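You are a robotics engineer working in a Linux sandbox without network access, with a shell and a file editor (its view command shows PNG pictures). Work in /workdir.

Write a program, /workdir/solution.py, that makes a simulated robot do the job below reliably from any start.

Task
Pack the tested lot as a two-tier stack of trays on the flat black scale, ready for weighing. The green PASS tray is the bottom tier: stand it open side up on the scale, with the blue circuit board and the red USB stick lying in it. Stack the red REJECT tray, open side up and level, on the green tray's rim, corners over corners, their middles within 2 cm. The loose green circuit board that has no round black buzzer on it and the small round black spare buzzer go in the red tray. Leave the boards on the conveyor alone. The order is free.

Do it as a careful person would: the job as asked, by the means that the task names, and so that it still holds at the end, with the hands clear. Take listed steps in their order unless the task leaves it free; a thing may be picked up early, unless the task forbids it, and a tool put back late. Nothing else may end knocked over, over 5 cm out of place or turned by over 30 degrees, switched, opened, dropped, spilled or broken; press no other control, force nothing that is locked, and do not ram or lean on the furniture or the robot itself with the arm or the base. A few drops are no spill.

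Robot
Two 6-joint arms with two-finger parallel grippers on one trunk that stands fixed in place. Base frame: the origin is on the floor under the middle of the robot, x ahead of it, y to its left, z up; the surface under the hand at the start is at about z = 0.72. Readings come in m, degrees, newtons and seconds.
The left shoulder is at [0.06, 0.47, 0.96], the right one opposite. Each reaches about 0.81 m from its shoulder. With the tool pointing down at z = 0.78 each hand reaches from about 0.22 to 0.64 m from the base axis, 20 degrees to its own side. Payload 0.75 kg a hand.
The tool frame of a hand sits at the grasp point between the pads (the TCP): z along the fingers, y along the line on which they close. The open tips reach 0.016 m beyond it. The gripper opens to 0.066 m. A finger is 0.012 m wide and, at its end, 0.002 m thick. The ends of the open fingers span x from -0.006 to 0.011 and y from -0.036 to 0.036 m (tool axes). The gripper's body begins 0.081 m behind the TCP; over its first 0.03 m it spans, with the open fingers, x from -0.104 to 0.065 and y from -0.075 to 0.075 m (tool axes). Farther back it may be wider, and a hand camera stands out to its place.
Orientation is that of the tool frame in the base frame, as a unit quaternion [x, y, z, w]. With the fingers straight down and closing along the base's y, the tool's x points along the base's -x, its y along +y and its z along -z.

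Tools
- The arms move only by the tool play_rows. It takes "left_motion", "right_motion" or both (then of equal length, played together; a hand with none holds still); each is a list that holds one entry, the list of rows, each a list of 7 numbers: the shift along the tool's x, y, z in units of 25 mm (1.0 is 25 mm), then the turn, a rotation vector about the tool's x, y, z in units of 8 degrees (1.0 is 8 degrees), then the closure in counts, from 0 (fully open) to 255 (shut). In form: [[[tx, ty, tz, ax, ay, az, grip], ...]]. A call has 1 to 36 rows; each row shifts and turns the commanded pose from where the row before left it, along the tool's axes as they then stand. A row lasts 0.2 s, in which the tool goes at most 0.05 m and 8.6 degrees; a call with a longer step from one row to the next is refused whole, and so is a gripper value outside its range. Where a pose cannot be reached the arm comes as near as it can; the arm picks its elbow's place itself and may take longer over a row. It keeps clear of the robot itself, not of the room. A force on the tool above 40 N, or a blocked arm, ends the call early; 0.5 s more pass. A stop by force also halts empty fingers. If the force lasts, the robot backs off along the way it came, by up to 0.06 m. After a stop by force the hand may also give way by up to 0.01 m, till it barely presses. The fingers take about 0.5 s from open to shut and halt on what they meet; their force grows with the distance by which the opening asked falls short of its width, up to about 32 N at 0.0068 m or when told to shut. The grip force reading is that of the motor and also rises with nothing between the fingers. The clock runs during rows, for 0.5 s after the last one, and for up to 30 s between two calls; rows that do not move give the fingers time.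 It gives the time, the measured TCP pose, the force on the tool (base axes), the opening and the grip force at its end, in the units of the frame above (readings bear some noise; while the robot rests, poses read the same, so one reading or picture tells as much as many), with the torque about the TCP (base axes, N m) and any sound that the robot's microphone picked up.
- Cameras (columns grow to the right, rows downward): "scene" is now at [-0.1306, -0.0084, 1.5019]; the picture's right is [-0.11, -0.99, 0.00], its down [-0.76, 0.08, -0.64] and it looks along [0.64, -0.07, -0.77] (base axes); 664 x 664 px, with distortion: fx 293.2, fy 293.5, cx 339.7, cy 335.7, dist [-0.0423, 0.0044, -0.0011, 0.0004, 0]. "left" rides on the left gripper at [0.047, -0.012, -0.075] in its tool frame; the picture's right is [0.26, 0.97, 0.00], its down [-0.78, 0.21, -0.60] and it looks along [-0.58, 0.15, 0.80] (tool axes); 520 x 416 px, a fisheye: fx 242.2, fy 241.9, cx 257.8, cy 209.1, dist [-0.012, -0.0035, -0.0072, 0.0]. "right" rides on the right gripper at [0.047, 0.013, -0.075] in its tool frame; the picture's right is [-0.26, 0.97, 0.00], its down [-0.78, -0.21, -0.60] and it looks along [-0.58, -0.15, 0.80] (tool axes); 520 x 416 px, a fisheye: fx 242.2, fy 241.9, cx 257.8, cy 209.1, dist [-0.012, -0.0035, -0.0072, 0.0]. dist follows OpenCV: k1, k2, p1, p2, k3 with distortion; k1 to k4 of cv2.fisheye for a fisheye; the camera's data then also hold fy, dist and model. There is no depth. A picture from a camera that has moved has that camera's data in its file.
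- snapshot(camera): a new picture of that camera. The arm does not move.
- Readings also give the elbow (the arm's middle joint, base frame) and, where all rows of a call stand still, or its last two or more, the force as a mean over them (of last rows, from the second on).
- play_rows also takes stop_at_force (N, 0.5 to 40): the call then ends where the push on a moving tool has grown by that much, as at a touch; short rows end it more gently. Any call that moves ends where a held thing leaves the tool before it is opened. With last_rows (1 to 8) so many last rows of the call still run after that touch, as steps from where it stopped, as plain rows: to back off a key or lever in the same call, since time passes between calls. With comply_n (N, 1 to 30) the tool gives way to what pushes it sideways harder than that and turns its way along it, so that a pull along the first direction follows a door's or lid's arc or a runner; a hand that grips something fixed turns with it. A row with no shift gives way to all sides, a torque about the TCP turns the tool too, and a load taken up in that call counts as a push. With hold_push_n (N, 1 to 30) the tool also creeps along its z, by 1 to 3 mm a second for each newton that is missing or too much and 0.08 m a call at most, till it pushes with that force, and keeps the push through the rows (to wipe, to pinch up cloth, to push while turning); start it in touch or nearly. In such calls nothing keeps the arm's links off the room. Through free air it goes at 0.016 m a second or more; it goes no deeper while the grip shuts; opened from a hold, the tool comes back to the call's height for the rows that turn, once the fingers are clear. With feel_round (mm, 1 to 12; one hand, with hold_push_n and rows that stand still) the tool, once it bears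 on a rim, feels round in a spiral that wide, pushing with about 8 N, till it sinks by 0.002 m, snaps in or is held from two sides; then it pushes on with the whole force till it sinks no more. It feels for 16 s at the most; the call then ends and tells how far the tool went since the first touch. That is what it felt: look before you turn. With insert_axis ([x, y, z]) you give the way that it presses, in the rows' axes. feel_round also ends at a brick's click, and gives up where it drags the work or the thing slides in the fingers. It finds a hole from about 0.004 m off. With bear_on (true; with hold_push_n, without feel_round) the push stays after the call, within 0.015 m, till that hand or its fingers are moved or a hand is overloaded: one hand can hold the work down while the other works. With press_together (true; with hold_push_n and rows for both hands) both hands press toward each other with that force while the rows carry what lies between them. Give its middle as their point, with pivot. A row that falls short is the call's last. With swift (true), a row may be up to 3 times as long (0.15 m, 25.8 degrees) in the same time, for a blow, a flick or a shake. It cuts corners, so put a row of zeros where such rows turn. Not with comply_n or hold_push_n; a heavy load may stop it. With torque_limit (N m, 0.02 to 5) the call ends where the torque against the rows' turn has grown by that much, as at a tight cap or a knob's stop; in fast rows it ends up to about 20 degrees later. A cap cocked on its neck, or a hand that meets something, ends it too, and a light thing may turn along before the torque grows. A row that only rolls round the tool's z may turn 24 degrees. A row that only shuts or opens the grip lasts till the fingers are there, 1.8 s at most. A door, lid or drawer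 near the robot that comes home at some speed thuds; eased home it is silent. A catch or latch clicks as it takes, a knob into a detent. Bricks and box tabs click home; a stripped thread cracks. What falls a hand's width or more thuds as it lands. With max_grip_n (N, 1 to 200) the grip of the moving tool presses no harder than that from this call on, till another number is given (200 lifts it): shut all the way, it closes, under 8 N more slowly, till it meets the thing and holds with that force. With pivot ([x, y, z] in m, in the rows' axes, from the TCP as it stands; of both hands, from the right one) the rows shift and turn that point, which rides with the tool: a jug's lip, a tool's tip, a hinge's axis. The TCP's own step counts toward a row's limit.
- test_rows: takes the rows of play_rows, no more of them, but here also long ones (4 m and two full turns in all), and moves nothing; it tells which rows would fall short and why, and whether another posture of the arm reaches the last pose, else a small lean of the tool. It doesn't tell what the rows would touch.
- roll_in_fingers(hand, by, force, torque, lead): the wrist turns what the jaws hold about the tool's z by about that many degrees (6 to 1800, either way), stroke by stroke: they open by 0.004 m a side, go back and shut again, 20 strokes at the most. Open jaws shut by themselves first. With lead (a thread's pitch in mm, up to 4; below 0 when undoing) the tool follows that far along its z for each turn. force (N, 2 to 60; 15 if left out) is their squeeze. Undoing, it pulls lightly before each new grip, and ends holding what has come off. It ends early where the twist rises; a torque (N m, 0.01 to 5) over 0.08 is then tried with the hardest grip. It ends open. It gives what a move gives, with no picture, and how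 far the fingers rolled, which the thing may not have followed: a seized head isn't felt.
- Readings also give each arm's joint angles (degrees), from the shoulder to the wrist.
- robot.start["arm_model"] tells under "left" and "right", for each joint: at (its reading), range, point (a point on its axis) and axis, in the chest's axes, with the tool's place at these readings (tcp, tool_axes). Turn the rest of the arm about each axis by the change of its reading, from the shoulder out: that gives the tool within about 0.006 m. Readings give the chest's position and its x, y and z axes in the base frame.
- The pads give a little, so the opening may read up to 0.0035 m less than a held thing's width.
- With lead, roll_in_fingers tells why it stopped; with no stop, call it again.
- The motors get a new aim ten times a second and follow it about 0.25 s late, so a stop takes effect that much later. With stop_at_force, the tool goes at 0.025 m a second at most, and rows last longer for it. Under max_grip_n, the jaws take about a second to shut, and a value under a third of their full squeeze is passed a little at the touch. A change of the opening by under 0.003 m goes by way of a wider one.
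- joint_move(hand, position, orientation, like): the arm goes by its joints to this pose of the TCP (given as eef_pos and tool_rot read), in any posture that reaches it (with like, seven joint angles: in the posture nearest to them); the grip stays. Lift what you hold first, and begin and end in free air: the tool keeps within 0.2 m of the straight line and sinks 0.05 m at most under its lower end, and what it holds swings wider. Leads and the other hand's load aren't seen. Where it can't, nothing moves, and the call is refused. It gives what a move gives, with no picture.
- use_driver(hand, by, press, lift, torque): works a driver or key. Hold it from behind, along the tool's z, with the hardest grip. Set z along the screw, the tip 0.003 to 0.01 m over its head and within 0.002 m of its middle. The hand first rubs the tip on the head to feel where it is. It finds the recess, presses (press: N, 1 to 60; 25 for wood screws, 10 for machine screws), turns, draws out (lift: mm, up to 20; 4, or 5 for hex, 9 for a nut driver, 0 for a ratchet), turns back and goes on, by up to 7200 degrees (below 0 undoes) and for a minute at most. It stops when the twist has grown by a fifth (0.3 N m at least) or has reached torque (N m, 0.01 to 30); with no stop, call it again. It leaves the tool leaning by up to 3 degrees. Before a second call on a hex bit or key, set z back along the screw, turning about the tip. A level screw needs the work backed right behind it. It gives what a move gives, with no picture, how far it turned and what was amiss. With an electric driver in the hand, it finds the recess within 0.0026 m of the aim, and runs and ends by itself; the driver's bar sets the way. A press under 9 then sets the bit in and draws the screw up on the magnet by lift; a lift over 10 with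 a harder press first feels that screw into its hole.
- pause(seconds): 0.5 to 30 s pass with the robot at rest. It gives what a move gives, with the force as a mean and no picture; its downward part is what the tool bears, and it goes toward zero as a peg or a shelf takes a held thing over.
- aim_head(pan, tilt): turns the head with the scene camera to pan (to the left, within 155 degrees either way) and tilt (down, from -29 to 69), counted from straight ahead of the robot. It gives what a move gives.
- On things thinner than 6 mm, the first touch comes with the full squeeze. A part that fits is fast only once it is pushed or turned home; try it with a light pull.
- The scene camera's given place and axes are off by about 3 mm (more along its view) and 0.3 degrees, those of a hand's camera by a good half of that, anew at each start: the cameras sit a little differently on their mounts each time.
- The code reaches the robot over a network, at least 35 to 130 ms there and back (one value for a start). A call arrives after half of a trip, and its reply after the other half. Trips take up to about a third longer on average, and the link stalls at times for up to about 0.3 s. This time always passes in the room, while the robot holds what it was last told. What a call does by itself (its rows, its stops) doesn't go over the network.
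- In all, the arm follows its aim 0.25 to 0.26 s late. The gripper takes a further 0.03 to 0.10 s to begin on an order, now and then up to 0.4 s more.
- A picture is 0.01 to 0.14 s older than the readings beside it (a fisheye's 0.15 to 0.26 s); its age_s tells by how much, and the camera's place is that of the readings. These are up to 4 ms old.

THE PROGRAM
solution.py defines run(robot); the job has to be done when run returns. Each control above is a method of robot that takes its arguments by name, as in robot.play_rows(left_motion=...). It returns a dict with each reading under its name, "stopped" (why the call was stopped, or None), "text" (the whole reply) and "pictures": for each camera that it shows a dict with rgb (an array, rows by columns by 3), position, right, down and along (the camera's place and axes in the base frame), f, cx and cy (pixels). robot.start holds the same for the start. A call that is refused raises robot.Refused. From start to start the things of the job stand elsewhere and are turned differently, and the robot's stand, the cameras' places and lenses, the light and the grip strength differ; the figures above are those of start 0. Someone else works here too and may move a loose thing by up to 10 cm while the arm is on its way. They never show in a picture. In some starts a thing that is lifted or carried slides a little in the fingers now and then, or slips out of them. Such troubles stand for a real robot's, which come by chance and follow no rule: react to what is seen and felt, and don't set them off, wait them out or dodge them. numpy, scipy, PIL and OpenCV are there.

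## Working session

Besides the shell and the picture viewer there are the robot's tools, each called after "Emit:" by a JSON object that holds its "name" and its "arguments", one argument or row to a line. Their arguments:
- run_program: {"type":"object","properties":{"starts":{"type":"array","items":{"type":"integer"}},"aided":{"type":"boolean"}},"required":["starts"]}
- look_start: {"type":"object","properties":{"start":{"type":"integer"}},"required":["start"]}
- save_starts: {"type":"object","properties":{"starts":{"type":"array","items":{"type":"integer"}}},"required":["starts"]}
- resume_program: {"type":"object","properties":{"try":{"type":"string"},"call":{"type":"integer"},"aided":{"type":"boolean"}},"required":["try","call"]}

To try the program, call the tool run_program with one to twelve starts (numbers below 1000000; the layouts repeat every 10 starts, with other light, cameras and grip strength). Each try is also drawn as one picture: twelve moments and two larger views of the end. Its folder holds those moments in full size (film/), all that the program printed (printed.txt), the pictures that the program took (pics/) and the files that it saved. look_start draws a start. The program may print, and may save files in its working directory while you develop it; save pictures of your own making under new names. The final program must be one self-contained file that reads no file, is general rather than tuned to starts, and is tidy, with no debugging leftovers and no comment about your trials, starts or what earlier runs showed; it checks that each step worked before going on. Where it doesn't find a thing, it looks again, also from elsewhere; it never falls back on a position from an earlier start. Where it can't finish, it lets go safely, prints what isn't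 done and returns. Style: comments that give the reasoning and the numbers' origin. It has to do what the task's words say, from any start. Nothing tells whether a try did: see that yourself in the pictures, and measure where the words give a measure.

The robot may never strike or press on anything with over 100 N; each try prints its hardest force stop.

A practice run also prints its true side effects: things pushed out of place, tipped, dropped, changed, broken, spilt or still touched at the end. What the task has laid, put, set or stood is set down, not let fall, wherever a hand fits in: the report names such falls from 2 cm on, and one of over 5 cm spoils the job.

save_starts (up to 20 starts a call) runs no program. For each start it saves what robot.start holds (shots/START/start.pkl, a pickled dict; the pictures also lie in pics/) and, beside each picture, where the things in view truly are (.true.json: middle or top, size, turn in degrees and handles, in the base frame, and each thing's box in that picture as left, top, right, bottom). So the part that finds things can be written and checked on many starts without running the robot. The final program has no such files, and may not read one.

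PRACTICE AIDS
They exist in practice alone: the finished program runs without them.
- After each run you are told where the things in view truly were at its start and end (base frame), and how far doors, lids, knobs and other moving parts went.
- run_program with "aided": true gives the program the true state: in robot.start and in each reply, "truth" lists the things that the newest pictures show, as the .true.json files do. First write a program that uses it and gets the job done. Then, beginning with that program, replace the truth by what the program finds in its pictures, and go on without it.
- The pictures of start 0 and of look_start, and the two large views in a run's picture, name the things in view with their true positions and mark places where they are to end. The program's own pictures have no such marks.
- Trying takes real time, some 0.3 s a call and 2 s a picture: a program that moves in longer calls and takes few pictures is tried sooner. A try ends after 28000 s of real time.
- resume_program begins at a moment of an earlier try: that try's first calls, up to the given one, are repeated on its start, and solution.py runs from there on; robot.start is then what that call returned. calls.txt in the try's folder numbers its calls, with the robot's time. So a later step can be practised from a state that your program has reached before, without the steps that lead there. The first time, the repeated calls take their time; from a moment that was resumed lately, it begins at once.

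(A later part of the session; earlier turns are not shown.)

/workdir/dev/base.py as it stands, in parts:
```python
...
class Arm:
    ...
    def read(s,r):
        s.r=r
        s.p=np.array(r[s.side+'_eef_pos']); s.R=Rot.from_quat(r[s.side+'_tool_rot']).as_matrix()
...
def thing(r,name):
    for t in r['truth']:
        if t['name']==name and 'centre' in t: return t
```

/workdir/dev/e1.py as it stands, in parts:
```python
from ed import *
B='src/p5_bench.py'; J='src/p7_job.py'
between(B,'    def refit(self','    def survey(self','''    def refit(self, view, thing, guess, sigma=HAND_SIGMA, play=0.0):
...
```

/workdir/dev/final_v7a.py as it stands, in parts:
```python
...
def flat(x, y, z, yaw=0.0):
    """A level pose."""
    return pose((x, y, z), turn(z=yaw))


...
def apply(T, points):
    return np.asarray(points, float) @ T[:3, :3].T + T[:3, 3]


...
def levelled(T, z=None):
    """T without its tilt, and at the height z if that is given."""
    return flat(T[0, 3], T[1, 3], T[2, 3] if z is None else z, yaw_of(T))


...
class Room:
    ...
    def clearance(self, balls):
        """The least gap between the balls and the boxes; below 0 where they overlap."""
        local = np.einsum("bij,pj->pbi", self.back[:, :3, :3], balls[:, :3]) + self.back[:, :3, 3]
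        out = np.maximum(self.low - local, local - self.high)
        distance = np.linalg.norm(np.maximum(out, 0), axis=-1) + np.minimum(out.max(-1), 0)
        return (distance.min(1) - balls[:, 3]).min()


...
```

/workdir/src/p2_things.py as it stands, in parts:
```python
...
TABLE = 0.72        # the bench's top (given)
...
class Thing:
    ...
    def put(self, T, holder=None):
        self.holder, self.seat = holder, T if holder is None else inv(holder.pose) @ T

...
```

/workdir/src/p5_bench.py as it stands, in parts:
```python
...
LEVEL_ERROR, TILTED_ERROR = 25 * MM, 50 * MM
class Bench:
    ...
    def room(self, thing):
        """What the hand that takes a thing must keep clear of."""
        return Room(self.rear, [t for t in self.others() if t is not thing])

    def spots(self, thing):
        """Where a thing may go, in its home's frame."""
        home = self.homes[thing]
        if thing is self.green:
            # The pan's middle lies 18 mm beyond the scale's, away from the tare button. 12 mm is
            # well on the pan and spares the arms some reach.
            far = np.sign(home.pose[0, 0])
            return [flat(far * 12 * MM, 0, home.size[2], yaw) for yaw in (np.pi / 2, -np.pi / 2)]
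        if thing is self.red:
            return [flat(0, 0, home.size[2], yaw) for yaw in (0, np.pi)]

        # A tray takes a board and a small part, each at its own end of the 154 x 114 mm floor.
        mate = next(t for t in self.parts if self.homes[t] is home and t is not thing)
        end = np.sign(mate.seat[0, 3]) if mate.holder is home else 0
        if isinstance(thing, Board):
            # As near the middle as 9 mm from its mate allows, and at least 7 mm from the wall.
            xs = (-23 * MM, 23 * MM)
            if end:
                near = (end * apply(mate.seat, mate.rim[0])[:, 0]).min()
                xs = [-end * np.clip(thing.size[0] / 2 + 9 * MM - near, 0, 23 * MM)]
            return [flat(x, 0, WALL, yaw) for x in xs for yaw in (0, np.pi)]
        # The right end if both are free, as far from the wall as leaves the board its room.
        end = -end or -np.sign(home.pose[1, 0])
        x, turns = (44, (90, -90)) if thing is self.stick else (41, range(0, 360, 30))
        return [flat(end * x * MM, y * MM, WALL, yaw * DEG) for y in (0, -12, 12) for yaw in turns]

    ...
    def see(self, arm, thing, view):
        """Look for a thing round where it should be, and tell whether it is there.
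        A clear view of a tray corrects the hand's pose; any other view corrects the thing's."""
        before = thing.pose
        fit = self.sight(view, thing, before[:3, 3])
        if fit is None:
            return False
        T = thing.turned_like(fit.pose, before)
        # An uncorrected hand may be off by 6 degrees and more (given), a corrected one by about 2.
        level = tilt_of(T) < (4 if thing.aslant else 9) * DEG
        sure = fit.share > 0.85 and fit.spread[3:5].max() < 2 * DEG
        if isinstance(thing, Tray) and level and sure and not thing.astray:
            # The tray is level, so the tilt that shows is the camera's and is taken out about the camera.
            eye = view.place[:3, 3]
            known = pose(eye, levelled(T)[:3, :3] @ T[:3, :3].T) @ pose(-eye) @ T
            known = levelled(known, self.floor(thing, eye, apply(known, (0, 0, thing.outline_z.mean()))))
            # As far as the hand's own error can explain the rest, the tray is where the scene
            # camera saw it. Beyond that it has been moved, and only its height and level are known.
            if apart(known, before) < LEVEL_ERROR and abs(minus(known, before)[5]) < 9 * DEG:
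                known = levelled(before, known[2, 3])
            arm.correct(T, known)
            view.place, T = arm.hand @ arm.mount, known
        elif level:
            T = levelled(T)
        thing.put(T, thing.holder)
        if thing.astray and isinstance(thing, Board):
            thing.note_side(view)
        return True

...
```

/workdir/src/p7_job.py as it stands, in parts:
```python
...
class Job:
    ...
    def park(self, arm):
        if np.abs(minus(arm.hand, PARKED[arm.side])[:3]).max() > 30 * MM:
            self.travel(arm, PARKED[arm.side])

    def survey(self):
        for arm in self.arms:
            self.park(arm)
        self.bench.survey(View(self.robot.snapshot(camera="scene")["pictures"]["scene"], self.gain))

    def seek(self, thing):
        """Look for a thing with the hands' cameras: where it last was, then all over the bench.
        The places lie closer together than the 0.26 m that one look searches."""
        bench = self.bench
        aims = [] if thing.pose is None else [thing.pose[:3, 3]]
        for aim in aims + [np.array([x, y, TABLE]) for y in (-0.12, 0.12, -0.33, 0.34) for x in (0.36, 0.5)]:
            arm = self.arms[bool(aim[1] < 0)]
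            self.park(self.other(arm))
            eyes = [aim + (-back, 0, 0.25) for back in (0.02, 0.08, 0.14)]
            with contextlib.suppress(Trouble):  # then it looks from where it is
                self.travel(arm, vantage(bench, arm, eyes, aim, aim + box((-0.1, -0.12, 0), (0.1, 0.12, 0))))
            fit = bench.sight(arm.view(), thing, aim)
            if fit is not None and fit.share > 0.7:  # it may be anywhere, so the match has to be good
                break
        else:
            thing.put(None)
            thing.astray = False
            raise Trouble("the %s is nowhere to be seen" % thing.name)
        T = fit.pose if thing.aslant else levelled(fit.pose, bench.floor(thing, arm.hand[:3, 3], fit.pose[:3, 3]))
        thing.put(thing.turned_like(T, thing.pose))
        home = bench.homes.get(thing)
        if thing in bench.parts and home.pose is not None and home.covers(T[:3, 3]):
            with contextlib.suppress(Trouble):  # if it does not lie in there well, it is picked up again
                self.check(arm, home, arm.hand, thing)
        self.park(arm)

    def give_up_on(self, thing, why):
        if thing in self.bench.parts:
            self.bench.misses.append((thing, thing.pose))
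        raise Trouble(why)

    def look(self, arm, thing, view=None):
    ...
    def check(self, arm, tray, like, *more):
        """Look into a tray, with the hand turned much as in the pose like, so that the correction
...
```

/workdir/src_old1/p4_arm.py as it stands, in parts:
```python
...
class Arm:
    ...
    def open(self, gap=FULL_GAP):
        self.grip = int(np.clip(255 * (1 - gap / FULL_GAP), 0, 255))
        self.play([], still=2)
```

```bash
cd /workdir; awk -F'[][]' '$2>=190' runs/064_start85666/log.txt | cut -c1-200; ls runs/064_start85666/pics | grep png | tail -32 | tr '\n' ' '
```

```text
[192] see left green board True  0.76 0.98 [0.9 2.1] err [-0.  -1.6 -0.6 -1.2  0. ]
[194]   refit green board 0.92 80 [ 1.7 -1.5 -0.   1.   1.2 -0.2] err [ 1.7 -3.1 -0.7 -1.4  1.5]
[203] touch left over 2.4 hand-goal [ 1.3 -0.5  2.4 -0.3 -0.3 -0.1] deficits [-0.2  0.5  0.6 -0.9 -0.5  1.2  3.6]
[204] picked green board gap 4.9
[205] STOPPED stopped in row 13 (left hand): the held thing left the tool; the commanded pose is now the measured one
[205] TROUBLE a move was stopped in row 13 (left hand): the held thing left the tool; the commanded pose is now the measured one
[211]   refit red tray 1.00 108 [-0.1 -0.   0.   0.   0.  -0.1] err [ 6.  -3.6 -0.  -0.8  0. ]
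[211] stands True [0]
[211] survey [49. 41.] scale[ 3 -3  0  0] green tray*[ 5 -5  0  0] red tray*[ 6 -4  0 -1] green board[-22 -47   0   0]
[232] SOUGHT green board None [-0.2 -0.4 -2.9 -1.8  3. ] true tilt 0 z [0.72, 0.732]
[232] PLAN green board left lean -0 [ 3.  24.2 21. ] spot [23.  0.]
[234] see left red tray True  0.98 1.00 [0.6 0.6] err [ 6.  -3.6 -0.  -0.8  0. ] shift [ 2.9 -2.8  0.3] [-1.5  1.8 -1. ]
[234] see left buzzer True  0.83 1.00 [2.6 2.3] err [  5.7  -3.8  -3.9 -12.8   0. ]
[238] see left green board True ASTRAY 0.46 0.81 [2.2 7.8] err [-0.4 -1.   2.4 -1.4 13.7]
[240]   refit green board 0.19 17 [  5.6  -9.8  -2.2   2.7  -0.6 -11.5] err None
[244] see left green board True ASTRAY 0.30 0.62 [1.9 6.1] err [-1.4 -4.9  0.2 -1.8  8.9]
[246]   refit green board 0.88 74 [ 2.   3.5 -3.1  0.7 -1.4  0.7] err [ 0.6 -1.5 -2.9 -1.2  7.4]
[256] touch left over 1.2 hand-goal [ 2.2 -1.2  1.5 -0.  -0.7  0.1] deficits [-0.9  0.1  1.6  0.2  2.   1.1  3.8  5.6]
[257] picked green board gap 4.8
[258] STOPPED stopped in row 14 (left hand): the held thing left the tool; the commanded pose is now the measured one
[258] TROUBLE a move was stopped in row 14 (left hand): the held thing left the tool; the commanded pose is now the measured one
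[264]   refit red tray 1.00 108 [0.1 0.  0.  0.  0.  0.1] err [ 6.  -3.5 -0.  -0.7  0. ]
[264] stands True [0]
[264] survey [49. 41.] scale[ 3 -3  0  0] green tray*[ 5 -5  0  0] red tray*[ 6 -4  0 -1] green board[  5 -64   0   4]
[267] SOUGHT green board None [ 2.2  0.8  5.3 -2.4 18.2] true tilt 0 z [0.72, 0.732]
[267] PLAN green board left lean -14 [16.1 24.2 21.2] spot [23.  0.]
[269] see left red tray True  0.97 1.00 [0.5 0.6] err [ 6.  -3.5 -0.  -0.7  0. ] shift [ 2.8 -3.6  0.6] [-1.6  1.8 -1.2]
[269] see left buzzer True  0.84 1.00 [2.6 2.3] err [  5.8  -3.7  -3.5 -12.7   0. ]
[273] see left green board True ASTRAY 0.43 0.87 [3.5 1.4] err [-5.8 -4.2 19.5 -1.9 32. ]
[275]   refit green board 0.42 35 [ 2.6  1.1 -2.   0.8  3.1  4.2] err None
[279] see left green board True ASTRAY 0.75 0.97 [2.1 2.1] err [-11.5  -6.2  -5.1  -2.3   0. ]
[281]   refit green board 0.73 61 [9.7 0.5 0.7 0.3 1.4 0.6] err [-1.7 -5.7 -4.4 -1.7  1.4]
[290] touch left over 2.9 hand-goal [ 1.6 -1.   3.1 -0.  -0.3  0.6] deficits [ 1.   0.3 -0.1  0.1 -0.1  1.8  3.9]
[291] picked green board gap 4.6
[292]   carried green board over end 51.3
[293]   refit green board 1.00 55 [ 0.7 -0.1  0.7  0.1  2.   0.5] err [ 1.6 -3.4 -2.6 -1.1  2.2]
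[293]   refit red tray 1.00 23 [-4.   0.1  0.7 -0.1 -0.  -0.8] err [ 2.  -3.4  0.6 -1.5  0.1]
[303] touch left over -2.3 hand-goal [ 0.4 -0.4 -2.2 -0.  -0.1  0.3] deficits [ 0.4 -0.1 -1.3  0.5 -2.4  0.4  0.7]
[309] see left red tray True  0.94 1.00 [0.6 0.6] err [ 2.  -3.4 -0.  -1.5  0. ] shift [-0.8 -2.8  0.7] [-1.5  1.8 -1.7]
[309] see left green board True  0.69 1.00 [1.3 1.8] err [ 3.2 -3.7 -1.2 -0.8  0. ]
[309] see left buzzer True  0.79 1.00 [2.6 2.3] err [  1.4  -3.5  -3.8 -13.5   0. ]
[309] LAID green board red tray seat [23.8 -2.5  3.   0.7  0. ] true [-24.   2.   4.   0.] tilt 0
[311]   refit red tray 1.00 108 [4.1 0.1 0.  0.  0.  0.6] err [ 6.1 -3.4 -0.  -0.9  0. ]
[311] stands True [0]
[311] survey [49. 41.] scale[ 3 -3  0  0] green tray*[ 9 -4  0  1] red tray*[ 6 -3  0 -1]
[311] END cpu 42 t 588.2 | buzzer [37. -9.  4. 42.] tilt 0 | green tray [ 3. -2. 18. 89.] tilt 0 | USB stick [-42.2   8.3   4.  -90. ] tilt 0 | blue board [23.  -0.6  4.   1. ] tilt 0 | red tray [ 1. 
188_right.png 199_right.png 203_right.png 218_right.png 220_scene.png 222_left.png 225_left.png 227_left.png 246_scene.png 248_left.png 251_right.png 253_right.png 257_left.png 259_left.png 262_right.png 264_right.png 268_left.png 271_left.png 276_left.png 278_left.png 282_left.png 284_left.png 303_scene.png 305_left.png 308_left.png 313_left.png 315_left.png 319_left.png 321_left.png 334_left.png 351_left.png 353_scene.png 
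```

```bash
cd /workdir; cat > dev/g.py <<'E'
import sys,glob
from PIL import Image
d=glob.glob('/workdir/runs/%s*'%sys.argv[1])[0]; cols=int(sys.argv[2])
a=[Image.open(glob.glob(d+'/pics/%03d_*.png'%int(n))[0]).convert('RGB') for n in sys.argv[3:]]
a=[x if x.size==(520,416) else x.crop((72,120,592,536)) for x in a]
W=Image.new('RGB',(520*cols,416*((len(a)+cols-1)//cols)))
for i,x in enumerate(a): W.paste(x,((i%cols)*520,(i//cols)*416))
W.save('/workdir/v/a.png')
E
python3 dev/g.py 064_start85666 3 246 248 276 303 305 313; cat src/p3_vision.py
```

```text
# ---------------------------------------------------------------- pictures

# Tints (see View.map) from which on a colour may be, and surely is, what the pixel shows. The
# upper one is about half of what the palest thing of that colour has; grey has 0, give or take
# its grain. Dark is counted from the surroundings, since the light is uneven.
SURELY = {"red": (12, 40), "green": (6, 22), "blue": (8, 30), "dark": (-15, 65)}
COARSE_TURNS = np.arange(0, 180, 15) * DEG
FINE_TURNS = np.array([0, -5, 5, -10, 10, -15, 15]) * DEG
# How far a fit may stray from its guess in x, y, z and about these axes. The scene camera is right
# to 0.3 degrees (given), so there a thing stays level at its height; a hand's camera is off by
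# 2 to 6 degrees (given), and a dropped thing may lean any way.
SCENE_SIGMA = np.array([10 * MM, 10 * MM, 0.1 * MM, 0.1 * DEG, 0.1 * DEG, 5 * DEG])
HAND_SIGMA = np.array([10 * MM, 10 * MM, 6 * MM, 3 * DEG, 3 * DEG, 5 * DEG])
LOOSE_SIGMA = np.array([10 * MM, 10 * MM, 12 * MM, 10 * DEG, 10 * DEG, 8 * DEG])
# Three sides of a finger tip's outline as its camera shows it, in the tool frame, with y counted from its pad.
FINGER_TIP = np.array([((12.8, 6, 0), (8.6, 2.2, 16)), ((8.6, 0, 16), (-1.3, 0, 16)),
                       ((-1.3, 0, 16), (-5.4, 0.8, 0))]) * MM


def finger_solids(gap, margin):
    """The fingers in the tool frame, each a wedge on a block; corners in mm, as their camera shows them."""
    wedge = [(-7, 0, 18), (8, 0, 18), (-7, 3, 18), (8, 3, 18), (21, 5, -39), (21, 23, -39),
             (-28, 7, -58), (-28, 28, -58)]
    block = box((-22, 6, -85), (27, 30, -40))
    return [Solid((np.array(part) * MM + (0, gap / 2, 0)) * (1, side, 1), margin)
            for part in (wedge, block) for side in (-1, 1)]


def white_balance(picture):
    """Gains that make the grey of the bench read 160, so that tints mean the same in every camera and light."""
    pixels = picture["rgb"].reshape(-1, 3).astype(float)
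    level = pixels.mean(1)
    grey = (level > 70) & (level < 235) & (np.ptp(pixels, axis=1) < 0.2 * level)
    return 160 / np.median(pixels[grey], axis=0) if grey.sum() > 1000 else np.ones(3)


class View:
    """One picture with its lens, its place and what stands in its way (pairs of a pose and a Solid)."""

    def __init__(self, picture, gain=None, place=None):
        self.lens = picture
        axes = np.column_stack([picture[k] for k in ("right", "down", "along")])
        self.place = pose(picture["position"], orthonormal(axes)) if place is None else place
        self.blockers = []
        self.rgb = picture["rgb"].astype(np.float32)
        if gain is not None:
            self.rgb *= np.float32(gain)
        self.maps = {}

    def within(self, T):
        """The same view, with places counted in the frame T."""
        view, back = copy.copy(self), inv(T)
        view.place, view.blockers = back @ self.place, [(back @ place, solid) for place, solid in self.blockers]
        return view

    def project(self, points):
        """Pixels of points, by OpenCV's two lens models. Their polynomials fold back far outside
        the picture, so the angle from the axis is capped just beyond the picture's corners."""
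        x, y, z = np.moveaxis(apply(inv(self.place), points), -1, 0)
        lens, k = self.lens, self.lens["dist"]
        r = np.hypot(x, y) + 1e-12
        angle = np.arctan2(r, z)
        if lens["model"] == "fisheye":
            a2 = np.minimum(angle, 1.3) ** 2
            s = angle * (1 + a2 * (k[0] + a2 * (k[1] + a2 * (k[2] + a2 * k[3])))) / r
            u, v = x * s, y * s
        else:
            s = np.tan(np.minimum(angle, 1.1)) / r
            a, b = x * s, y * s
            r2 = a * a + b * b
            s = 1 + r2 * (k[0] + r2 * (k[1] + r2 * k[4]))
            u = a * s + 2 * k[2] * a * b + k[3] * (r2 + 2 * a * a)
            v = b * s + k[2] * (r2 + 2 * b * b) + 2 * k[3] * a * b
        return np.stack([lens["f"] * u + lens["cx"], lens["fy"] * v + lens["cy"]], -1)

    def shows(self, points):
        """Which points lie in the picture, outside a fisheye's dark corners, and are not hidden."""
        uv = self.project(points)
        h, w = self.rgb.shape[:2]
        ok = (uv > 3).all(-1) & (uv < (w - 4, h - 4)).all(-1)
        if self.lens["model"] == "fisheye":
            ok &= np.linalg.norm(uv - (self.lens["cx"], self.lens["cy"]), axis=-1) < 0.48 * w
        for place, solid in self.blockers:
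            back = inv(place)
            ok[ok] = ~solid.hides(apply(back, self.place[:3, 3]), apply(back, points[ok]))
        return ok

    def map(self, colour):
        """The tint of each pixel: by how much a colour outweighs the others. Dark is taken as a
        logarithm, so that it steps alike in light and in shade, and any colour counts against it."""
        if colour not in self.maps:
            r, g, b = np.moveaxis(self.rgb, -1, 0)
            if colour == "red":
                tint = r - np.maximum(g, b)
            elif colour == "green":
                tint = np.minimum(g - r, 1.3 * (g - b))
            elif colour == "blue":
                tint = b - (r + g) / 2
            else:
                tint = -50 * np.log(self.rgb.max(-1) + 0.7 * np.ptp(self.rgb, axis=-1) + 10)
            self.maps[colour] = tint
        return self.maps[colour]

    def likeness(self, colour, points, seen):
        """How surely, from 0 to 1, a grid of points shows a colour."""
        (low, high), uv = SURELY[colour], self.project(points)
        tint, weight = self.sample(self.map(colour), uv), 1
        if colour == "dark" and seen.any():
            # The lighter third of what is in view is the ground; the red tray's shaded floor is not black.
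            tint -= np.percentile(tint[seen], 35)
            weight = np.clip((60 - self.sample(self.map("red"), uv)) / 35, 0, 1)
        return np.clip((tint - low) / (high - low), 0, 1) * weight

    @staticmethod
    def sample(image, uv):
        uv = uv.astype(np.float32)
        return cv2.remap(image, uv[..., 0], uv[..., 1], cv2.INTER_LINEAR, borderMode=cv2.BORDER_REPLICATE)


def camera_offset(view, gap):
    """How far a hand's camera truly sits from the view's place, which is counted in the tool frame.

    It is off by about 2 mm (given), and that matters between pads of 12 mm. So of all shifts up to
    three times that, the one is taken that lays the outline of the black finger tips on dark edges."""
    sides = np.linspace(FINGER_TIP[:, 0], FINGER_TIP[:, 1], 12, axis=1)[:, 2:-2] + (0, gap / 2, 0)
    sides = np.vstack([sides, sides[:, ::-1] * (1, -1, 1)])
    along = np.diff(view.project(sides[:, [0, -1]]), axis=1)
    inward = along[..., ::-1] * (1, -1) / np.linalg.norm(along, axis=-1, keepdims=True)
    shifts = np.array(list(itertools.product(np.linspace(-6, 6, 31) * MM, repeat=3)))
    uv = view.project(sides - shifts[:, None, None])
    inside, outside = (view.sample(view.map("dark"), (uv + inward * pixels).reshape(len(shifts), -1, 2))
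                       for pixels in (1.5, -1.5))
    scores = np.tanh((inside - outside) / SURELY["dark"][1]).mean(1)
    # Clear edges score 0.5 and more. In front of something black there are none, and the given place has to do.
    return shifts[scores.argmax()] * (scores.max() > 0.25)


def search(view, thing, middle, span, base, cell, yaws):
    """The three likeliest places (score, pose) of a thing that stands level at the height base.

    The picture is laid flat on the thing's plane, where its size is known, and matched with its
    stencil: a place scores by the colour inside, less the colour in the ring and its unevenness."""
    z, eye = base + thing.outline_z.mean(), view.place[:3, 3]
    yaws = yaws[:1] if isinstance(thing, Buzzer) else yaws
    # The ring has to lie beyond the blur, which is about two pixels.
    ring = max(thing.ring, 2.2 * np.linalg.norm(np.r_[middle, z] - eye) / view.lens["f"])
    stencils = [thing.stencil(yaw, eye - np.r_[middle, base], cell, ring) for yaw in yaws]
    n = len(stencils[0][0]) // 2
    xs, ys = (m + cell * np.arange(-k - n, k + n + 1) for m, k in zip(middle, np.ceil(span / cell)))
    grid = np.stack(np.meshgrid(xs, ys, [z], indexing="ij"), -1)[:, :, 0]
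    valid = np.float32(view.shows(grid))
    image = view.likeness(thing.colour, grid, valid > 0) * valid
    shape = [fft.next_fast_len(k, True) for k in valid.shape]
    spectra = fft.rfft2(np.stack([valid, image, image ** 2]), shape)

    def means(mask, layers):
        product = spectra[:layers] * fft.rfft2(mask / mask.sum(), shape).conj()
        return fft.irfft2(product, shape)[:, :len(xs) - 2 * n, :len(ys) - 2 * n]

    scores = []
    for inside, outside in stencils:
        (shown, colour), (free, around, square) = means(inside, 2), means(outside, 3)
        around, square = around / np.maximum(free, 0.05), square / np.maximum(free, 0.05)
        spread = np.sqrt(np.maximum(square - around ** 2, 0))
        # Up to 40 % of the inside may be hidden, as by the fingers, at no loss.
        contrast = colour / np.maximum(shown, 0.6) - around - thing.fussy * spread
        scores.append(contrast * np.minimum(free / thing.bare, 1))
    best, centres, places = np.max(scores, axis=0), grid[n:-n, n:-n, :2], []
    for _ in range(3):
        at = np.unravel_index(best.argmax(), best.shape)
        places.append((best[at], flat(*centres[at], base, yaws[np.argmax([s[at] for s in scores])])))
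        best[np.linalg.norm(centres - centres[at], axis=-1) < thing.size[0]] = -1
    return places


def search_near(view, thing, T, span, yaws=FINE_TURNS):
    """The likeliest place (score, pose) within span of T, in the plane of T."""
    score, step = search(view.within(T), thing, np.zeros(2), np.full(2, span), 0, thing.cell, yaws)[0]
    return score, T @ step


def find_edges(view, thing, T, reach):
    """Search across the visible outline, up to reach pixels, for where the thing's colour ends.
    Gives the outline's points, the ways across it, the pixels found and their weights."""
    eye = apply(inv(T), view.place[:3, 3])
    points, normals = thing.outline(eye)
    seen = view.shows(apply(T, points))
    for part in thing.parts:
        seen &= ~part.hides(eye, points)
    points, normals = points[seen], normals[seen]
    if len(points) < 4:
        return None
    tangents = np.cross((0, 0, 1), normals)
    uv, ahead, out = (view.project(apply(T, points + d * MM)) for d in (0, tangents, normals))
    along = (ahead - uv) / np.linalg.norm(ahead - uv, axis=1, keepdims=True)
    across = along[:, ::-1] * (1, -1)
    across *= np.sign(((out - uv) * across).sum(1, keepdims=True))

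    # Profiles in half pixels, averaged over four pixels along the edge against the grain.
    steps = np.arange(-reach - 3, reach + 3.1, 0.5)
    lines = uv[:, None] + across[:, None] * steps[:, None]
    profile = np.mean([view.sample(view.map(thing.colour), lines + along[:, None] * s)
                       for s in (-1.5, -0.5, 0.5, 1.5)], axis=0)
    # The slope of a Gaussian one pixel wide, scaled to tell the height of a step.
    taps = np.arange(-6, 7)
    kernel = -taps * np.exp(-taps ** 2 / 8.0)
    fall = cv2.filter2D(profile, -1, np.float32(kernel / kernel[:6].sum())[None])[:, 5:-5]
    steps = steps[5:-5]

    # The steepest fall wins, a near one before a far one; a parabola places it between the samples.
    peak = (fall[:, 1:-1] >= fall[:, :-2]) & (fall[:, 1:-1] >= fall[:, 2:])
    best = 1 + np.argmax(peak * fall[:, 1:-1] * (1 - 0.5 * (steps[1:-1] / reach) ** 2), axis=1)
    rows = np.arange(len(points))
    a, b, c = fall[rows, best - 1], fall[rows, best], fall[rows, best + 1]
    offset = steps[best] + 0.25 * np.clip((a - c) / np.minimum(a - 2 * b + c, -1e-6), -1, 1)
    # A fall of 4 is no more than grain; from 12 on it counts in full.
    weight = np.clip((b - 4) / 8, 0, 1) * peak[rows, best - 1]
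    return points, across, uv + across * offset[:, None], weight


class Fit:
    """A pose with its standard deviations, and how many of the outline's visible points lie on edges."""

    def __init__(self, T=None, good=(), spread=None):
        self.pose, self.spread, self.score = T, spread, 0.0
        self.shown, self.count = len(good), int(np.sum(good))
        self.share = self.count / max(self.shown, 1)


def fit_outline(view, thing, guess, sigma):
    """The pose near guess at which the thing's outline lies on the edges of its colour.

    Gauss-Newton with robust weights. The search for edges narrows from the thing's slack to 2.5
    pixels, the width of a blurred edge; a point within half of that lies on its edge."""
    T, prior = guess, np.diag(1 / np.square(sigma))
    pixels = thing.slack * view.lens["f"] / np.linalg.norm(guess[:3, 3] - view.place[:3, 3])
    for reach in np.geomspace(max(pixels, 2.5), 2.5, 5):
        edges = find_edges(view, thing, T, reach)
        if edges is None:
            return Fit()
        points, across, found, weight = edges

        def misfit(U):
            return ((view.project(apply(U, points)) - found) * across).sum(1)

        for scale in np.geomspace(reach / 2, max(reach / 6, 0.5), 4):
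            r = misfit(T)
            J = np.column_stack([(misfit(plus(T, d)) - r) / 1e-5 for d in np.eye(6) * 1e-5])
            w = weight / (1 + (r / scale) ** 2) ** 2 / (2 * scale) ** 2
            H = J.T @ (J * w[:, None]) + prior
            T = plus(T, -np.linalg.solve(H, J.T @ (w * r) + prior @ minus(T, guess)))
    return Fit(T, (np.abs(misfit(T)) < 1.2) & (weight > 0.3), np.sqrt(np.diag(np.linalg.inv(H))))


def propped(view, thing, T):
    """Poses that look much like the level pose T, of a thing that leans with one side on another.
    The tilts are those of a tray or board that rests on the scale's edge or on a rim."""
    sight = view.place[:3, 3] - T[:3, 3]
    for tilt, axis in itertools.product(np.array([12, -12, 28, -28]) * DEG, np.eye(3)[:2]):
        U = T @ pose(R=turn(*axis * tilt))
        yield pose(sight / sight[2] * (T[2, 3] - apply(U, thing.corners)[:, 2].min())) @ U


def find(view, thing, middle, span, base, sigma):
    """Fits of the thing within span of middle, the likeliest first.

    Its last pose and the peaks of a coarse search are each refined; a peak also crosswise, since a
    partly hidden thing matches either way. A fit at the last pose counts half as much again."""
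    known = [] if thing.pose is None else [thing.pose if thing.aslant else levelled(thing.pose, base)]
    peaks = search(view, thing, np.array(middle), np.array(span), base, 2 * thing.cell, COARSE_TURNS)
    guesses = known + [T @ flat(0, 0, 0, yaw) for score, T in peaks if score > 0.03 for yaw in (0, np.pi / 2)]
    if thing.aslant:
        sigma, guesses = LOOSE_SIGMA, guesses[:3] + [U for T in guesses[1:3] for U in propped(view, thing, T)]
    fits = []
    for guess in guesses:
        score, near = search_near(view, thing, guess, 10 * thing.cell)
        fit = max((fit_outline(view, thing, T, sigma) for T in (near, guess)), key=lambda fit: fit.count * fit.share)
        if thing.aslant and fit.share > thing.least:
            score = search_near(view, thing, fit.pose, 0, [0])[0]
        fit.score = score * thing.trust(fit)
        if fit.score > thing.faint and fit.share > thing.least:
            fits.append(fit)
    return sorted(fits, key=lambda fit: -fit.score * (1 + 0.5 * any(apart(fit.pose, K) < 25 * MM for K in known)))
```

View /workdir/v/a.png

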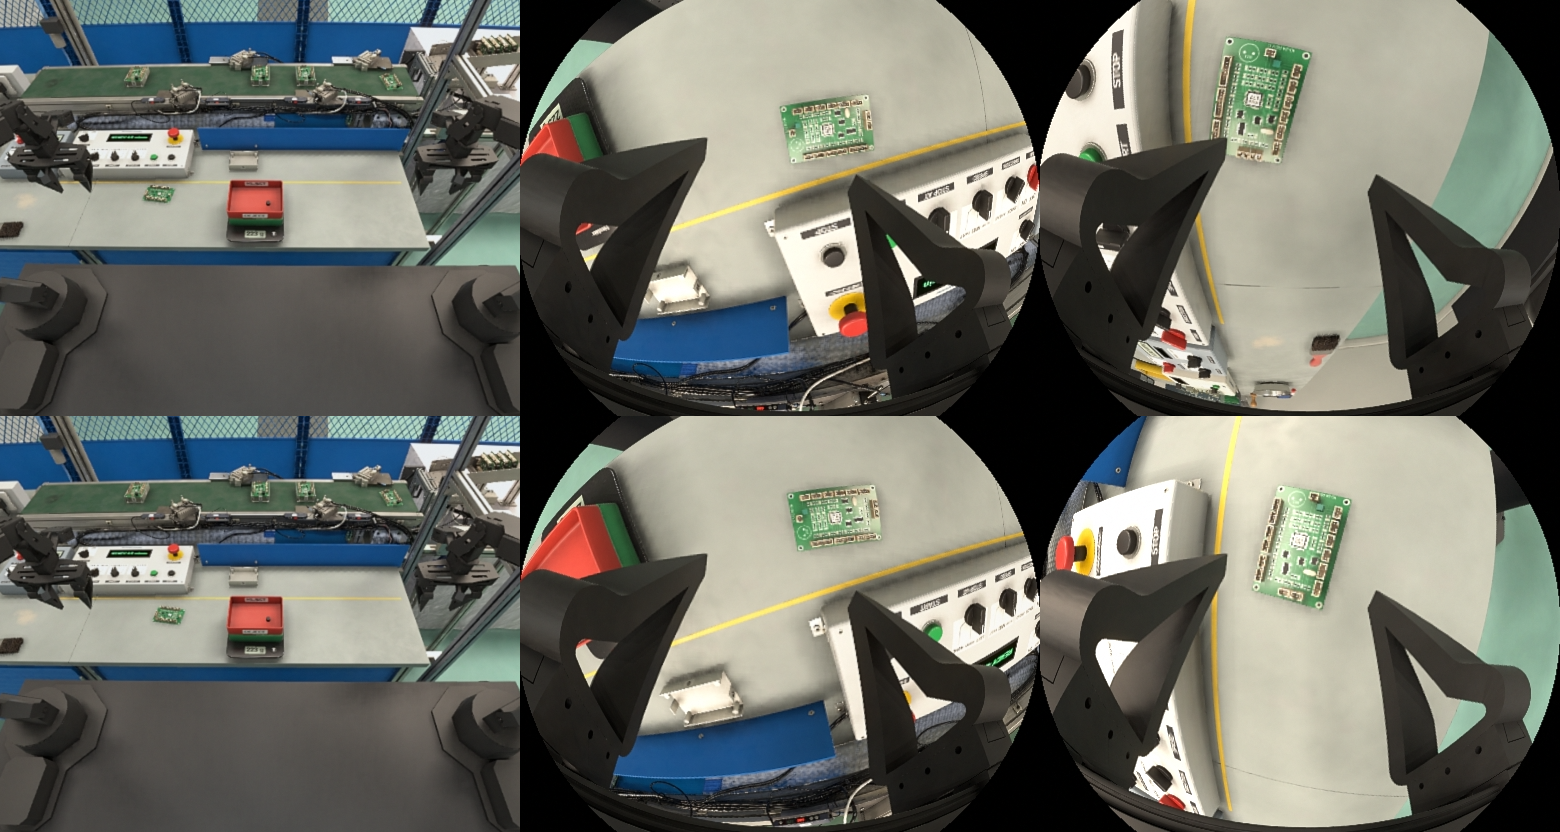

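```bash
cd /workdir; cp -r src src_old13; python3 - <<'E'
def sub(p,a,b):
    s=open(p).read(); assert s.count(a)==1,(p,a,s.count(a)); open(p,'w').write(s.replace(a,b))
sub('src/p5_bench.py','''    def spots(self, thing):
''','''    def lies_free(self, thing):
        """Whether nothing lies under a thing, or so near it that the hand's error could hide a touch."""
        under = apply(levelled(thing.pose, TABLE), np.vstack([thing.rim[0] * k for k in (0.3, 0.65, 1)]))
        return self.room(thing).clearance(np.column_stack([under, np.full(len(under), LEVEL_ERROR)])) > 0

    def spots(self, thing):
''')
sub('src/p5_bench.py','''        if thing.astray and isinstance(thing, Board):
''','''        if (thing.astray or thing.fallen) and isinstance(thing, Board):
''')
sub('src/p7_job.py','''                self.check(arm, home, arm.hand, thing)
        self.park(arm)
''','''                self.check(arm, home, arm.hand, thing)
        self.park(arm)
        # A sheen on an outline can pass for a slant, but what has nothing to lean on lies flat.
        if thing.aslant and bench.lies_free(thing):
            thing.put(levelled(thing.pose, TABLE))
            thing.astray = False
            self.survey()
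''')
E
cat dev/resume.py; cat dev/drop.py; grep -n "" runs/064_start85666/calls.txt | sed -n '200,212p'
```

```text
# ======== dev: take over in the middle of an earlier try ========
_run2=run
class _Res:
    def __init__(s,r):
        s.r=r; s.Refused=r.Refused; s.start=pickle.load(open('/workdir/shots/%d/start.pkl'%_START,'rb'))
    def __getattr__(s,k): return getattr(s.r,k)
_work=Job.work
def _rwork(self):
    r=self.robot.pause(seconds=0.5)
    for a in self.arms: a.note(r)
    if _PACKED or _FALLEN:
        for a in self.arms: a.resync()
        self.survey(); b=self.bench
        for n in _PACKED:
            t=getattr(b,n); h=b.homes[t]; t.put(h.pose@inv(h.turned_like(_tp(h.name),h.pose))@_tp(t.name),h)
        for n in _FALLEN:
            t=getattr(b,n); t.lose(_tp(t.name)); t.fallen=True
    _work(self)
Job.work=_rwork
class _Done(Exception): pass
def _until(j,r,t):
    if t.name==_UNTIL: raise _Done()
_wrap(Job,'lay',_until)
def run(robot): _run2(_Res(robot))

# ======== dev: injected drops ========
_carry=Job.carry; _DROP={}
def _dcarry(self,plan,end):
    if _DROP.get('job') is not self:
        _DROP.clear(); _DROP['job']=self; _DROP['rng']=np.random.default_rng(int(abs(self.robot.start['pictures']['scene']['f'])*1000))
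    rng=_DROP['rng']
    if plan.thing.name not in _DROP:
        _DROP[plan.thing.name]=1
        path=way(self.bench,plan,plan.held,end,plan.arm.q)
        want=rng.uniform(0.0,0.19)
        k=next((i for i,T in enumerate(path) if i>2 and apart(T@inv(plan.grip),end)<want),len(path)-1)
        plan.arm.trace(path[:k+1]); plan.arm.set_gap(plan.arm.gap+0.012); plan.arm.move(raised(plan.arm.hand,.015)); plan.arm.set_gap(0)
        if plan.arm.gap<plan.thing.thickness[0]: raise Trouble('INJECTED %s %.0f mm before its place'%(plan.thing.name,apart(plan.held,end)*1000))
    return _carry(self,plan,end)
Job.carry=_dcarry
200:200 360.0 s play_rows
201:201 361.2 s play_rows
202:202 362.4 s play_rows
203:203 363.4 s play_rows
204:204 364.6 s play_rows
205:205 367.7 s play_rows
206:206 368.6 s joint_move
207:207 369.7 s play_rows
208:208 372.0 s play_rows
209:209 373.6 s play_rows
210:210 378.2 s play_rows
211:211 378.3 s snapshot
212:212 382.1 s play_rows
```

Emit:
{"name": "save_starts", "arguments": {
  "starts": [85666,85222]
}}

```text
shots/85666: start.pkl, pics/000_scene.true.json, pics/000_right.true.json, pics/000_left.true.json
shots/85222: start.pkl, pics/000_scene.true.json, pics/000_right.true.json, pics/000_left.true.json
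```

```bash
cd /workdir; sed -e "s/if plan.thing.name not in _DROP:/if plan.thing.name not in _DROP and plan.thing.size[0]>0.06:/" -e "s/rng.uniform(0.0,0.19)/apart(plan.held,end)*rng.uniform(0.6,1.0)/" dev/drop.py > dev/drop2.py; cat src/p*.py dev/h.py dev/drop2.py > solution.py; python3 -m py_compile solution.py
```

```text
(no output)
```

Emit:
{"name": "run_program", "arguments": {
  "starts": [85666,85111,85777,85999],
  "aided": true
}}

```text
start 85666: the program ran to its end; ended at 646 s after 346 calls; force stops 0; side effects: none; picture: runs/066_start85666/film.png
truly, at the start (base frame, m): pass tray middle [0.383, 0.231, 0.737], turned 100.0 degrees; kitchen scale pan top [0.428, 0.041, 0.738], turned -90.0 degrees; circuit board middle [0.546, 0.221, 0.727], turned 145.0 degrees; pass tray top [0.383, 0.231, 0.723], turned 100.0 degrees; usb stick middle [0.52, -0.351, 0.724], turned -8.0 degrees; reject tray middle [0.377, -0.272, 0.737], turned -90.0 degrees; circuit board without a buzzer middle [0.473, 0.396, 0.726], turned -7.0 degrees; reject tray top [0.377, -0.272, 0.723], turned -90.0 degrees; spare buzzer middle [0.526, -0.144, 0.725], turned 100.0 degrees; kitchen scale tare button middle [0.324, -0.014, 0.739], slid to -0.0 (shut 0.0, open 0.002); black stop button middle [0.6, 0.33, 0.779], slid to -0.0 (shut 0.0, open 0.005); green start button middle [0.6, 0.39, 0.779], slid to -0.0 (shut 0.0, open 0.005); kitchen scale middle [0.41, 0.041, 0.729], turned -90.0 degrees; station selector middle [0.6, 0.455, 0.784], turned to 60.0 degrees (shut 0.0, open 120.0); red emergency stop middle [0.695, 0.335, 0.799], slid to 0.0 (shut 0.0, open 0.008); speed dial middle [0.6, 0.525, 0.784], turned to 60.0 degrees (shut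 0.0, open 120.0)
truly, at the end (base frame, m): pass tray middle [0.418, 0.037, 0.755], turned 90.0 degrees; kitchen scale pan top [0.428, 0.041, 0.738], turned -90.0 degrees; pass tray top [0.418, 0.037, 0.741], turned 90.0 degrees; reject tray middle [0.418, 0.037, 0.79], turned 90.0 degrees; circuit board without a buzzer middle [0.422, 0.059, 0.783], turned 0.0 degrees; reject tray top [0.418, 0.037, 0.776], turned 90.0 degrees; spare buzzer middle [0.409, -0.001, 0.782], turned 135.0 degrees; station selector middle [0.6, 0.455, 0.784], turned to 60.0 degrees (shut 0.0, open 120.0); green start button middle [0.6, 0.39, 0.779], slid to -0.0 (shut 0.0, open 0.005); speed dial middle [0.6, 0.525, 0.784], turned to 60.0 degrees (shut 0.0, open 120.0); black stop button middle [0.6, 0.33, 0.779], slid to -0.0 (shut 0.0, open 0.005); direction switch middle [0.6, 0.595, 0.784], turned to 90.0 degrees (shut 0.0, open 90.0); kitchen scale tare button middle [0.324, -0.014, 0.739], slid to -0.0 (shut 0.0, open 0.002); red emergency stop middle [0.695, 0.335, 0.799], slid to 0.0 (shut 0.0, open 0.008)
truly, parts that move: kitchen scale tare button slides from 0 (shut) to 2 (open) mm: -0 at the start, -0 to -0 on the way, -0 at the end; black stop button slides from 0 (shut) to 5 (open) mm: -0 at the start, -0 to -0 on the way, -0 at the end; green start button slides from 0 (shut) to 5 (open) mm: -0 at the start, -0 to -0 on the way, -0 at the end; station selector turns from 0 (shut) to 120 (open) degrees: 60 at the start, 60 to 60 on the way, 60 at the end; red emergency stop slides from 0 (shut) to 8 (open) mm: 0 at the start, 0 to 0 on the way, 0 at the end; speed dial turns from 0 (shut) to 120 (open) degrees: 60 at the start, 60 to 60 on the way, 60 at the end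; direction switch turns from 0 (shut) to 90 (open) degrees: 90 at the start, 90 to 90 on the way, 90 at the end; main switch turns from 0 (shut) to 90 (open) degrees: 90 at the start, 90 to 90 on the way, 90 at the end
Trying again, as a move was stopped in row 9 (left hand): the held thing left the tool; the commanded pose is now the measured one.
Trying again, as the USB stick is not where it was seen.
Trying again, as INJECTED blue board 133 mm before its place.
Trying again, as INJECTED red tray 247 mm before its place.
Trying again, as INJECTED green board 201 mm before its place.

start 85111: the program ran to its end; ended at 603 s after 327 calls; force stops 0; side effects: none; picture: runs/066_start85111/film.png
truly, at the start (base frame, m): pass tray middle [0.354, 0.275, 0.737], turned -91.0 degrees; kitchen scale pan top [0.428, 0.056, 0.738], turned -90.0 degrees; circuit board middle [0.486, 0.192, 0.727], turned 86.0 degrees; pass tray top [0.354, 0.275, 0.723], turned -91.0 degrees; usb stick middle [0.46, -0.325, 0.724], turned -70.0 degrees; reject tray middle [0.35, -0.175, 0.737], turned -90.0 degrees; circuit board without a buzzer middle [0.341, 0.479, 0.726], turned 156.0 degrees; reject tray top [0.35, -0.175, 0.723], turned -90.0 degrees; spare buzzer middle [0.465, -0.251, 0.725], turned -47.0 degrees; black stop button middle [0.6, 0.33, 0.779], slid to -0.0 (shut 0.0, open 0.005); green start button middle [0.6, 0.39, 0.779], slid to -0.0 (shut 0.0, open 0.005); station selector middle [0.6, 0.455, 0.784], turned to 60.0 degrees (shut 0.0, open 120.0); red emergency stop middle [0.695, 0.335, 0.799], slid to 0.0 (shut 0.0, open 0.008); kitchen scale middle [0.41, 0.056, 0.729], turned -90.0 degrees; kitchen scale tare button middle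 [0.324, 0.001, 0.739], slid to -0.0 (shut 0.0, open 0.002); number five board carrier middle [0.63, 0.106, 0.733], turned 0.0 degrees
truly, at the end (base frame, m): pass tray middle [0.421, 0.052, 0.755], turned -90.0 degrees; kitchen scale pan top [0.428, 0.056, 0.738], turned -90.0 degrees; pass tray top [0.421, 0.052, 0.741], turned -90.0 degrees; reject tray middle [0.421, 0.05, 0.79], turned 90.0 degrees; circuit board without a buzzer middle [0.425, 0.065, 0.783], turned 180.0 degrees; reject tray top [0.421, 0.05, 0.776], turned 90.0 degrees; spare buzzer middle [0.412, 0.008, 0.782], turned -17.0 degrees; station selector middle [0.6, 0.455, 0.784], turned to 60.0 degrees (shut 0.0, open 120.0); green start button middle [0.6, 0.39, 0.779], slid to -0.0 (shut 0.0, open 0.005); speed dial middle [0.6, 0.525, 0.784], turned to 60.0 degrees (shut 0.0, open 120.0); black stop button middle [0.6, 0.33, 0.779], slid to -0.0 (shut 0.0, open 0.005); direction switch middle [0.6, 0.595, 0.784], turned to 90.0 degrees (shut 0.0, open 90.0)
truly, parts that move: black stop button slides from 0 (shut) to 5 (open) mm: -0 at the start, -0 to -0 on the way, -0 at the end; green start button slides from 0 (shut) to 5 (open) mm: -0 at the start, -0 to -0 on the way, -0 at the end; station selector turns from 0 (shut) to 120 (open) degrees: 60 at the start, 60 to 60 on the way, 60 at the end; red emergency stop slides from 0 (shut) to 8 (open) mm: 0 at the start, 0 to 0 on the way, 0 at the end; kitchen scale tare button slides from 0 (shut) to 2 (open) mm: -0 at the start, -0 to -0 on the way, -0 at the end; speed dial turns from 0 (shut) to 120 (open) degrees: 60 at the start, 60 to 60 on the way, 60 at the end; direction switch turns from 0 (shut) to 90 (open) degrees: 90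 at the start, 90 to 90 on the way, 90 at the end; main switch turns from 0 (shut) to 90 (open) degrees: 90 at the start, 90 to 90 on the way, 90 at the end
Trying again, as INJECTED green tray 194 mm before its place.
Trying again, as INJECTED blue board 123 mm before its place.
Trying again, as INJECTED red tray 141 mm before its place.
Trying again, as INJECTED green board 327 mm before its place.

start 85777: the program ran to its end; ended at 592 s after 331 calls; force stops 0; side effects: none; picture: runs/066_start85777/film.png
truly, at the start (base frame, m): pass tray middle [0.363, 0.213, 0.737], turned -174.0 degrees; kitchen scale pan top [0.378, -0.116, 0.738], turned -90.0 degrees; circuit board middle [0.468, 0.099, 0.727], turned 90.0 degrees; pass tray top [0.363, 0.213, 0.723], turned -174.0 degrees; usb stick middle [0.514, -0.249, 0.724], turned -29.0 degrees; reject tray middle [0.346, -0.367, 0.737], turned -90.0 degrees; circuit board without a buzzer middle [0.368, 0.357, 0.726], turned 174.0 degrees; reject tray top [0.346, -0.367, 0.723], turned -90.0 degrees; spare buzzer middle [0.462, -0.26, 0.725], turned 29.0 degrees; kitchen scale tare button middle [0.274, -0.171, 0.739], slid to -0.0 (shut 0.0, open 0.002); kitchen scale middle [0.36, -0.116, 0.729], turned -90.0 degrees; black stop button middle [0.55, 0.28, 0.779], slid to -0.0 (shut 0.0, open 0.005); green start button middle [0.55, 0.34, 0.779], slid to -0.0 (shut 0.0, open 0.005); number five board carrier middle [0.58, -0.066, 0.733], turned 0.0 degrees; right switch lead middle [0.724, -0.283, 0.853]; red emergency stop middle [0.645, 0.285, 0.799], slid to 0.0 (shut 0.0, open 0.008)
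truly, at the end (base frame, m): pass tray middle [0.373, -0.115, 0.755], turned 89.0 degrees; kitchen scale pan top [0.378, -0.116, 0.738], turned -90.0 degrees; pass tray top [0.373, -0.115, 0.741], turned 89.0 degrees; reject tray middle [0.375, -0.113, 0.79], turned 89.0 degrees; circuit board without a buzzer middle [0.379, -0.096, 0.783], turned 0.0 degrees; reject tray top [0.375, -0.113, 0.776], turned 89.0 degrees; spare buzzer middle [0.361, -0.154, 0.782], turned 58.0 degrees; station selector middle [0.55, 0.405, 0.784], turned to 60.0 degrees (shut 0.0, open 120.0); speed dial middle [0.55, 0.475, 0.784], turned to 60.0 degrees (shut 0.0, open 120.0); kitchen scale tare button middle [0.274, -0.171, 0.739], slid to -0.0 (shut 0.0, open 0.002); green start button middle [0.55, 0.34, 0.779], slid to -0.0 (shut 0.0, open 0.005); direction switch middle [0.55, 0.545, 0.784], turned to 90.0 degrees (shut 0.0, open 90.0); black stop button middle [0.55, 0.28, 0.779], slid to -0.0 (shut 0.0, open 0.005); kitchen scale middle [0.36, -0.116, 0.729], turned -90.0 degrees; red emergency stop middle [0.645, 0.285, 0.799], slid to 0.0 (shut 0.0, open 0.008); blue spot switch middle [0.645, 0.615, 0.784], turned to 90.0 degrees (shut 0.0, open 90.0)
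truly, parts that move: kitchen scale tare button slides from 0 (shut) to 2 (open) mm: -0 at the start, -0 to -0 on the way, -0 at the end; black stop button slides from 0 (shut) to 5 (open) mm: -0 at the start, -0 to -0 on the way, -0 at the end; green start button slides from 0 (shut) to 5 (open) mm: -0 at the start, -0 to -0 on the way, -0 at the end; red emergency stop slides from 0 (shut) to 8 (open) mm: 0 at the start, 0 to 0 on the way, 0 at the end; station selector turns from 0 (shut) to 120 (open) degrees: 60 at the start, 60 to 60 on the way, 60 at the end; speed dial turns from 0 (shut) to 120 (open) degrees: 60 at the start, 60 to 60 on the way, 60 at the end; direction switch turns from 0 (shut) to 90 (open) degrees: 90 at the start, 90 to 90 on the way, 90 at the end; right near clamp jaw slides from 0 (shut) to 60 (open) mm: 0.3 at the start, 0.3 to 0.3 on the way, 0.3 at the end
Trying again, as INJECTED green tray 315 mm before its place.
Trying again, as a move was stopped in row 9 (left hand): the held thing left the tool; the commanded pose is now the measured one.
Trying again, as INJECTED red tray 246 mm before its place.
Trying again, as INJECTED green board 387 mm before its place.

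start 85999: the program ran to its end; ended at 657 s after 345 calls; force stops 0; side effects: none; picture: runs/066_start85999/film.png
truly, at the start (base frame, m): pass tray middle [0.347, 0.221, 0.737], turned -107.0 degrees; kitchen scale pan top [0.395, 0.0, 0.738], turned -90.0 degrees; circuit board middle [0.597, 0.196, 0.727], turned -130.0 degrees; pass tray top [0.347, 0.221, 0.723], turned -107.0 degrees; usb stick middle [0.568, -0.347, 0.724], turned 168.0 degrees; reject tray middle [0.36, -0.296, 0.737], turned -90.0 degrees; circuit board without a buzzer middle [0.477, 0.331, 0.726], turned 7.0 degrees; reject tray top [0.36, -0.296, 0.723], turned -90.0 degrees; spare buzzer middle [0.401, -0.111, 0.725], turned 0.0 degrees; kitchen scale tare button middle [0.291, -0.055, 0.739], slid to -0.0 (shut 0.0, open 0.002); kitchen scale middle [0.377, 0.0, 0.729], turned -90.0 degrees; black stop button middle [0.6, 0.33, 0.779], slid to -0.0 (shut 0.0, open 0.005); green start button middle [0.6, 0.39, 0.779], slid to -0.0 (shut 0.0, open 0.005); number five board carrier middle [0.597, 0.05, 0.733], turned 0.0 degrees; station selector middle [0.6, 0.455, 0.784], turned to 60.0 degrees (shut 0.0, open 120.0); red emergency stop middle [0.695, 0.335, 0.799], slid to 0.0 (shut 0.0, open 0.008)
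truly, at the end (base frame, m): pass tray middle [0.389, -0.003, 0.755], turned -90.0 degrees; kitchen scale pan top [0.395, 0.0, 0.738], turned -90.0 degrees; pass tray top [0.389, -0.003, 0.741], turned -90.0 degrees; reject tray middle [0.389, -0.002, 0.79], turned 90.0 degrees; circuit board without a buzzer middle [0.389, 0.021, 0.783], turned 0.0 degrees; reject tray top [0.389, -0.002, 0.776], turned 90.0 degrees; spare buzzer middle [0.405, -0.039, 0.782], turned -2.0 degrees; station selector middle [0.6, 0.455, 0.784], turned to 60.0 degrees (shut 0.0, open 120.0); green start button middle [0.6, 0.39, 0.779], slid to -0.0 (shut 0.0, open 0.005); speed dial middle [0.6, 0.525, 0.784], turned to 60.0 degrees (shut 0.0, open 120.0); black stop button middle [0.6, 0.33, 0.779], slid to -0.0 (shut 0.0, open 0.005); direction switch middle [0.6, 0.595, 0.784], turned to 90.0 degrees (shut 0.0, open 90.0); kitchen scale tare button middle [0.291, -0.055, 0.739], slid to -0.0 (shut 0.0, open 0.002); red emergency stop middle [0.695, 0.335, 0.799], slid to 0.0 (shut 0.0, open 0.008)
truly, parts that move: kitchen scale tare button slides from 0 (shut) to 2 (open) mm: -0 at the start, -0 to -0 on the way, -0 at the end; black stop button slides from 0 (shut) to 5 (open) mm: -0 at the start, -0 to -0 on the way, -0 at the end; green start button slides from 0 (shut) to 5 (open) mm: -0 at the start, -0 to -0 on the way, -0 at the end; station selector turns from 0 (shut) to 120 (open) degrees: 60 at the start, 60 to 60 on the way, 60 at the end; red emergency stop slides from 0 (shut) to 8 (open) mm: 0 at the start, 0 to 0 on the way, 0 at the end; speed dial turns from 0 (shut) to 120 (open) degrees: 60 at the start, 60 to 60 on the way, 60 at the end; direction switch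 turns from 0 (shut) to 90 (open) degrees: 90 at the start, 90 to 90 on the way, 90 at the end; main switch turns from 0 (shut) to 90 (open) degrees: 90 at the start, 90 to 90 on the way, 90 at the end
Trying again, as INJECTED green tray 168 mm before its place.
Trying again, as INJECTED blue board 232 mm before its place.
Trying again, as INJECTED red tray 227 mm before its place.
Trying again, as INJECTED green board 213 mm before its place.
```

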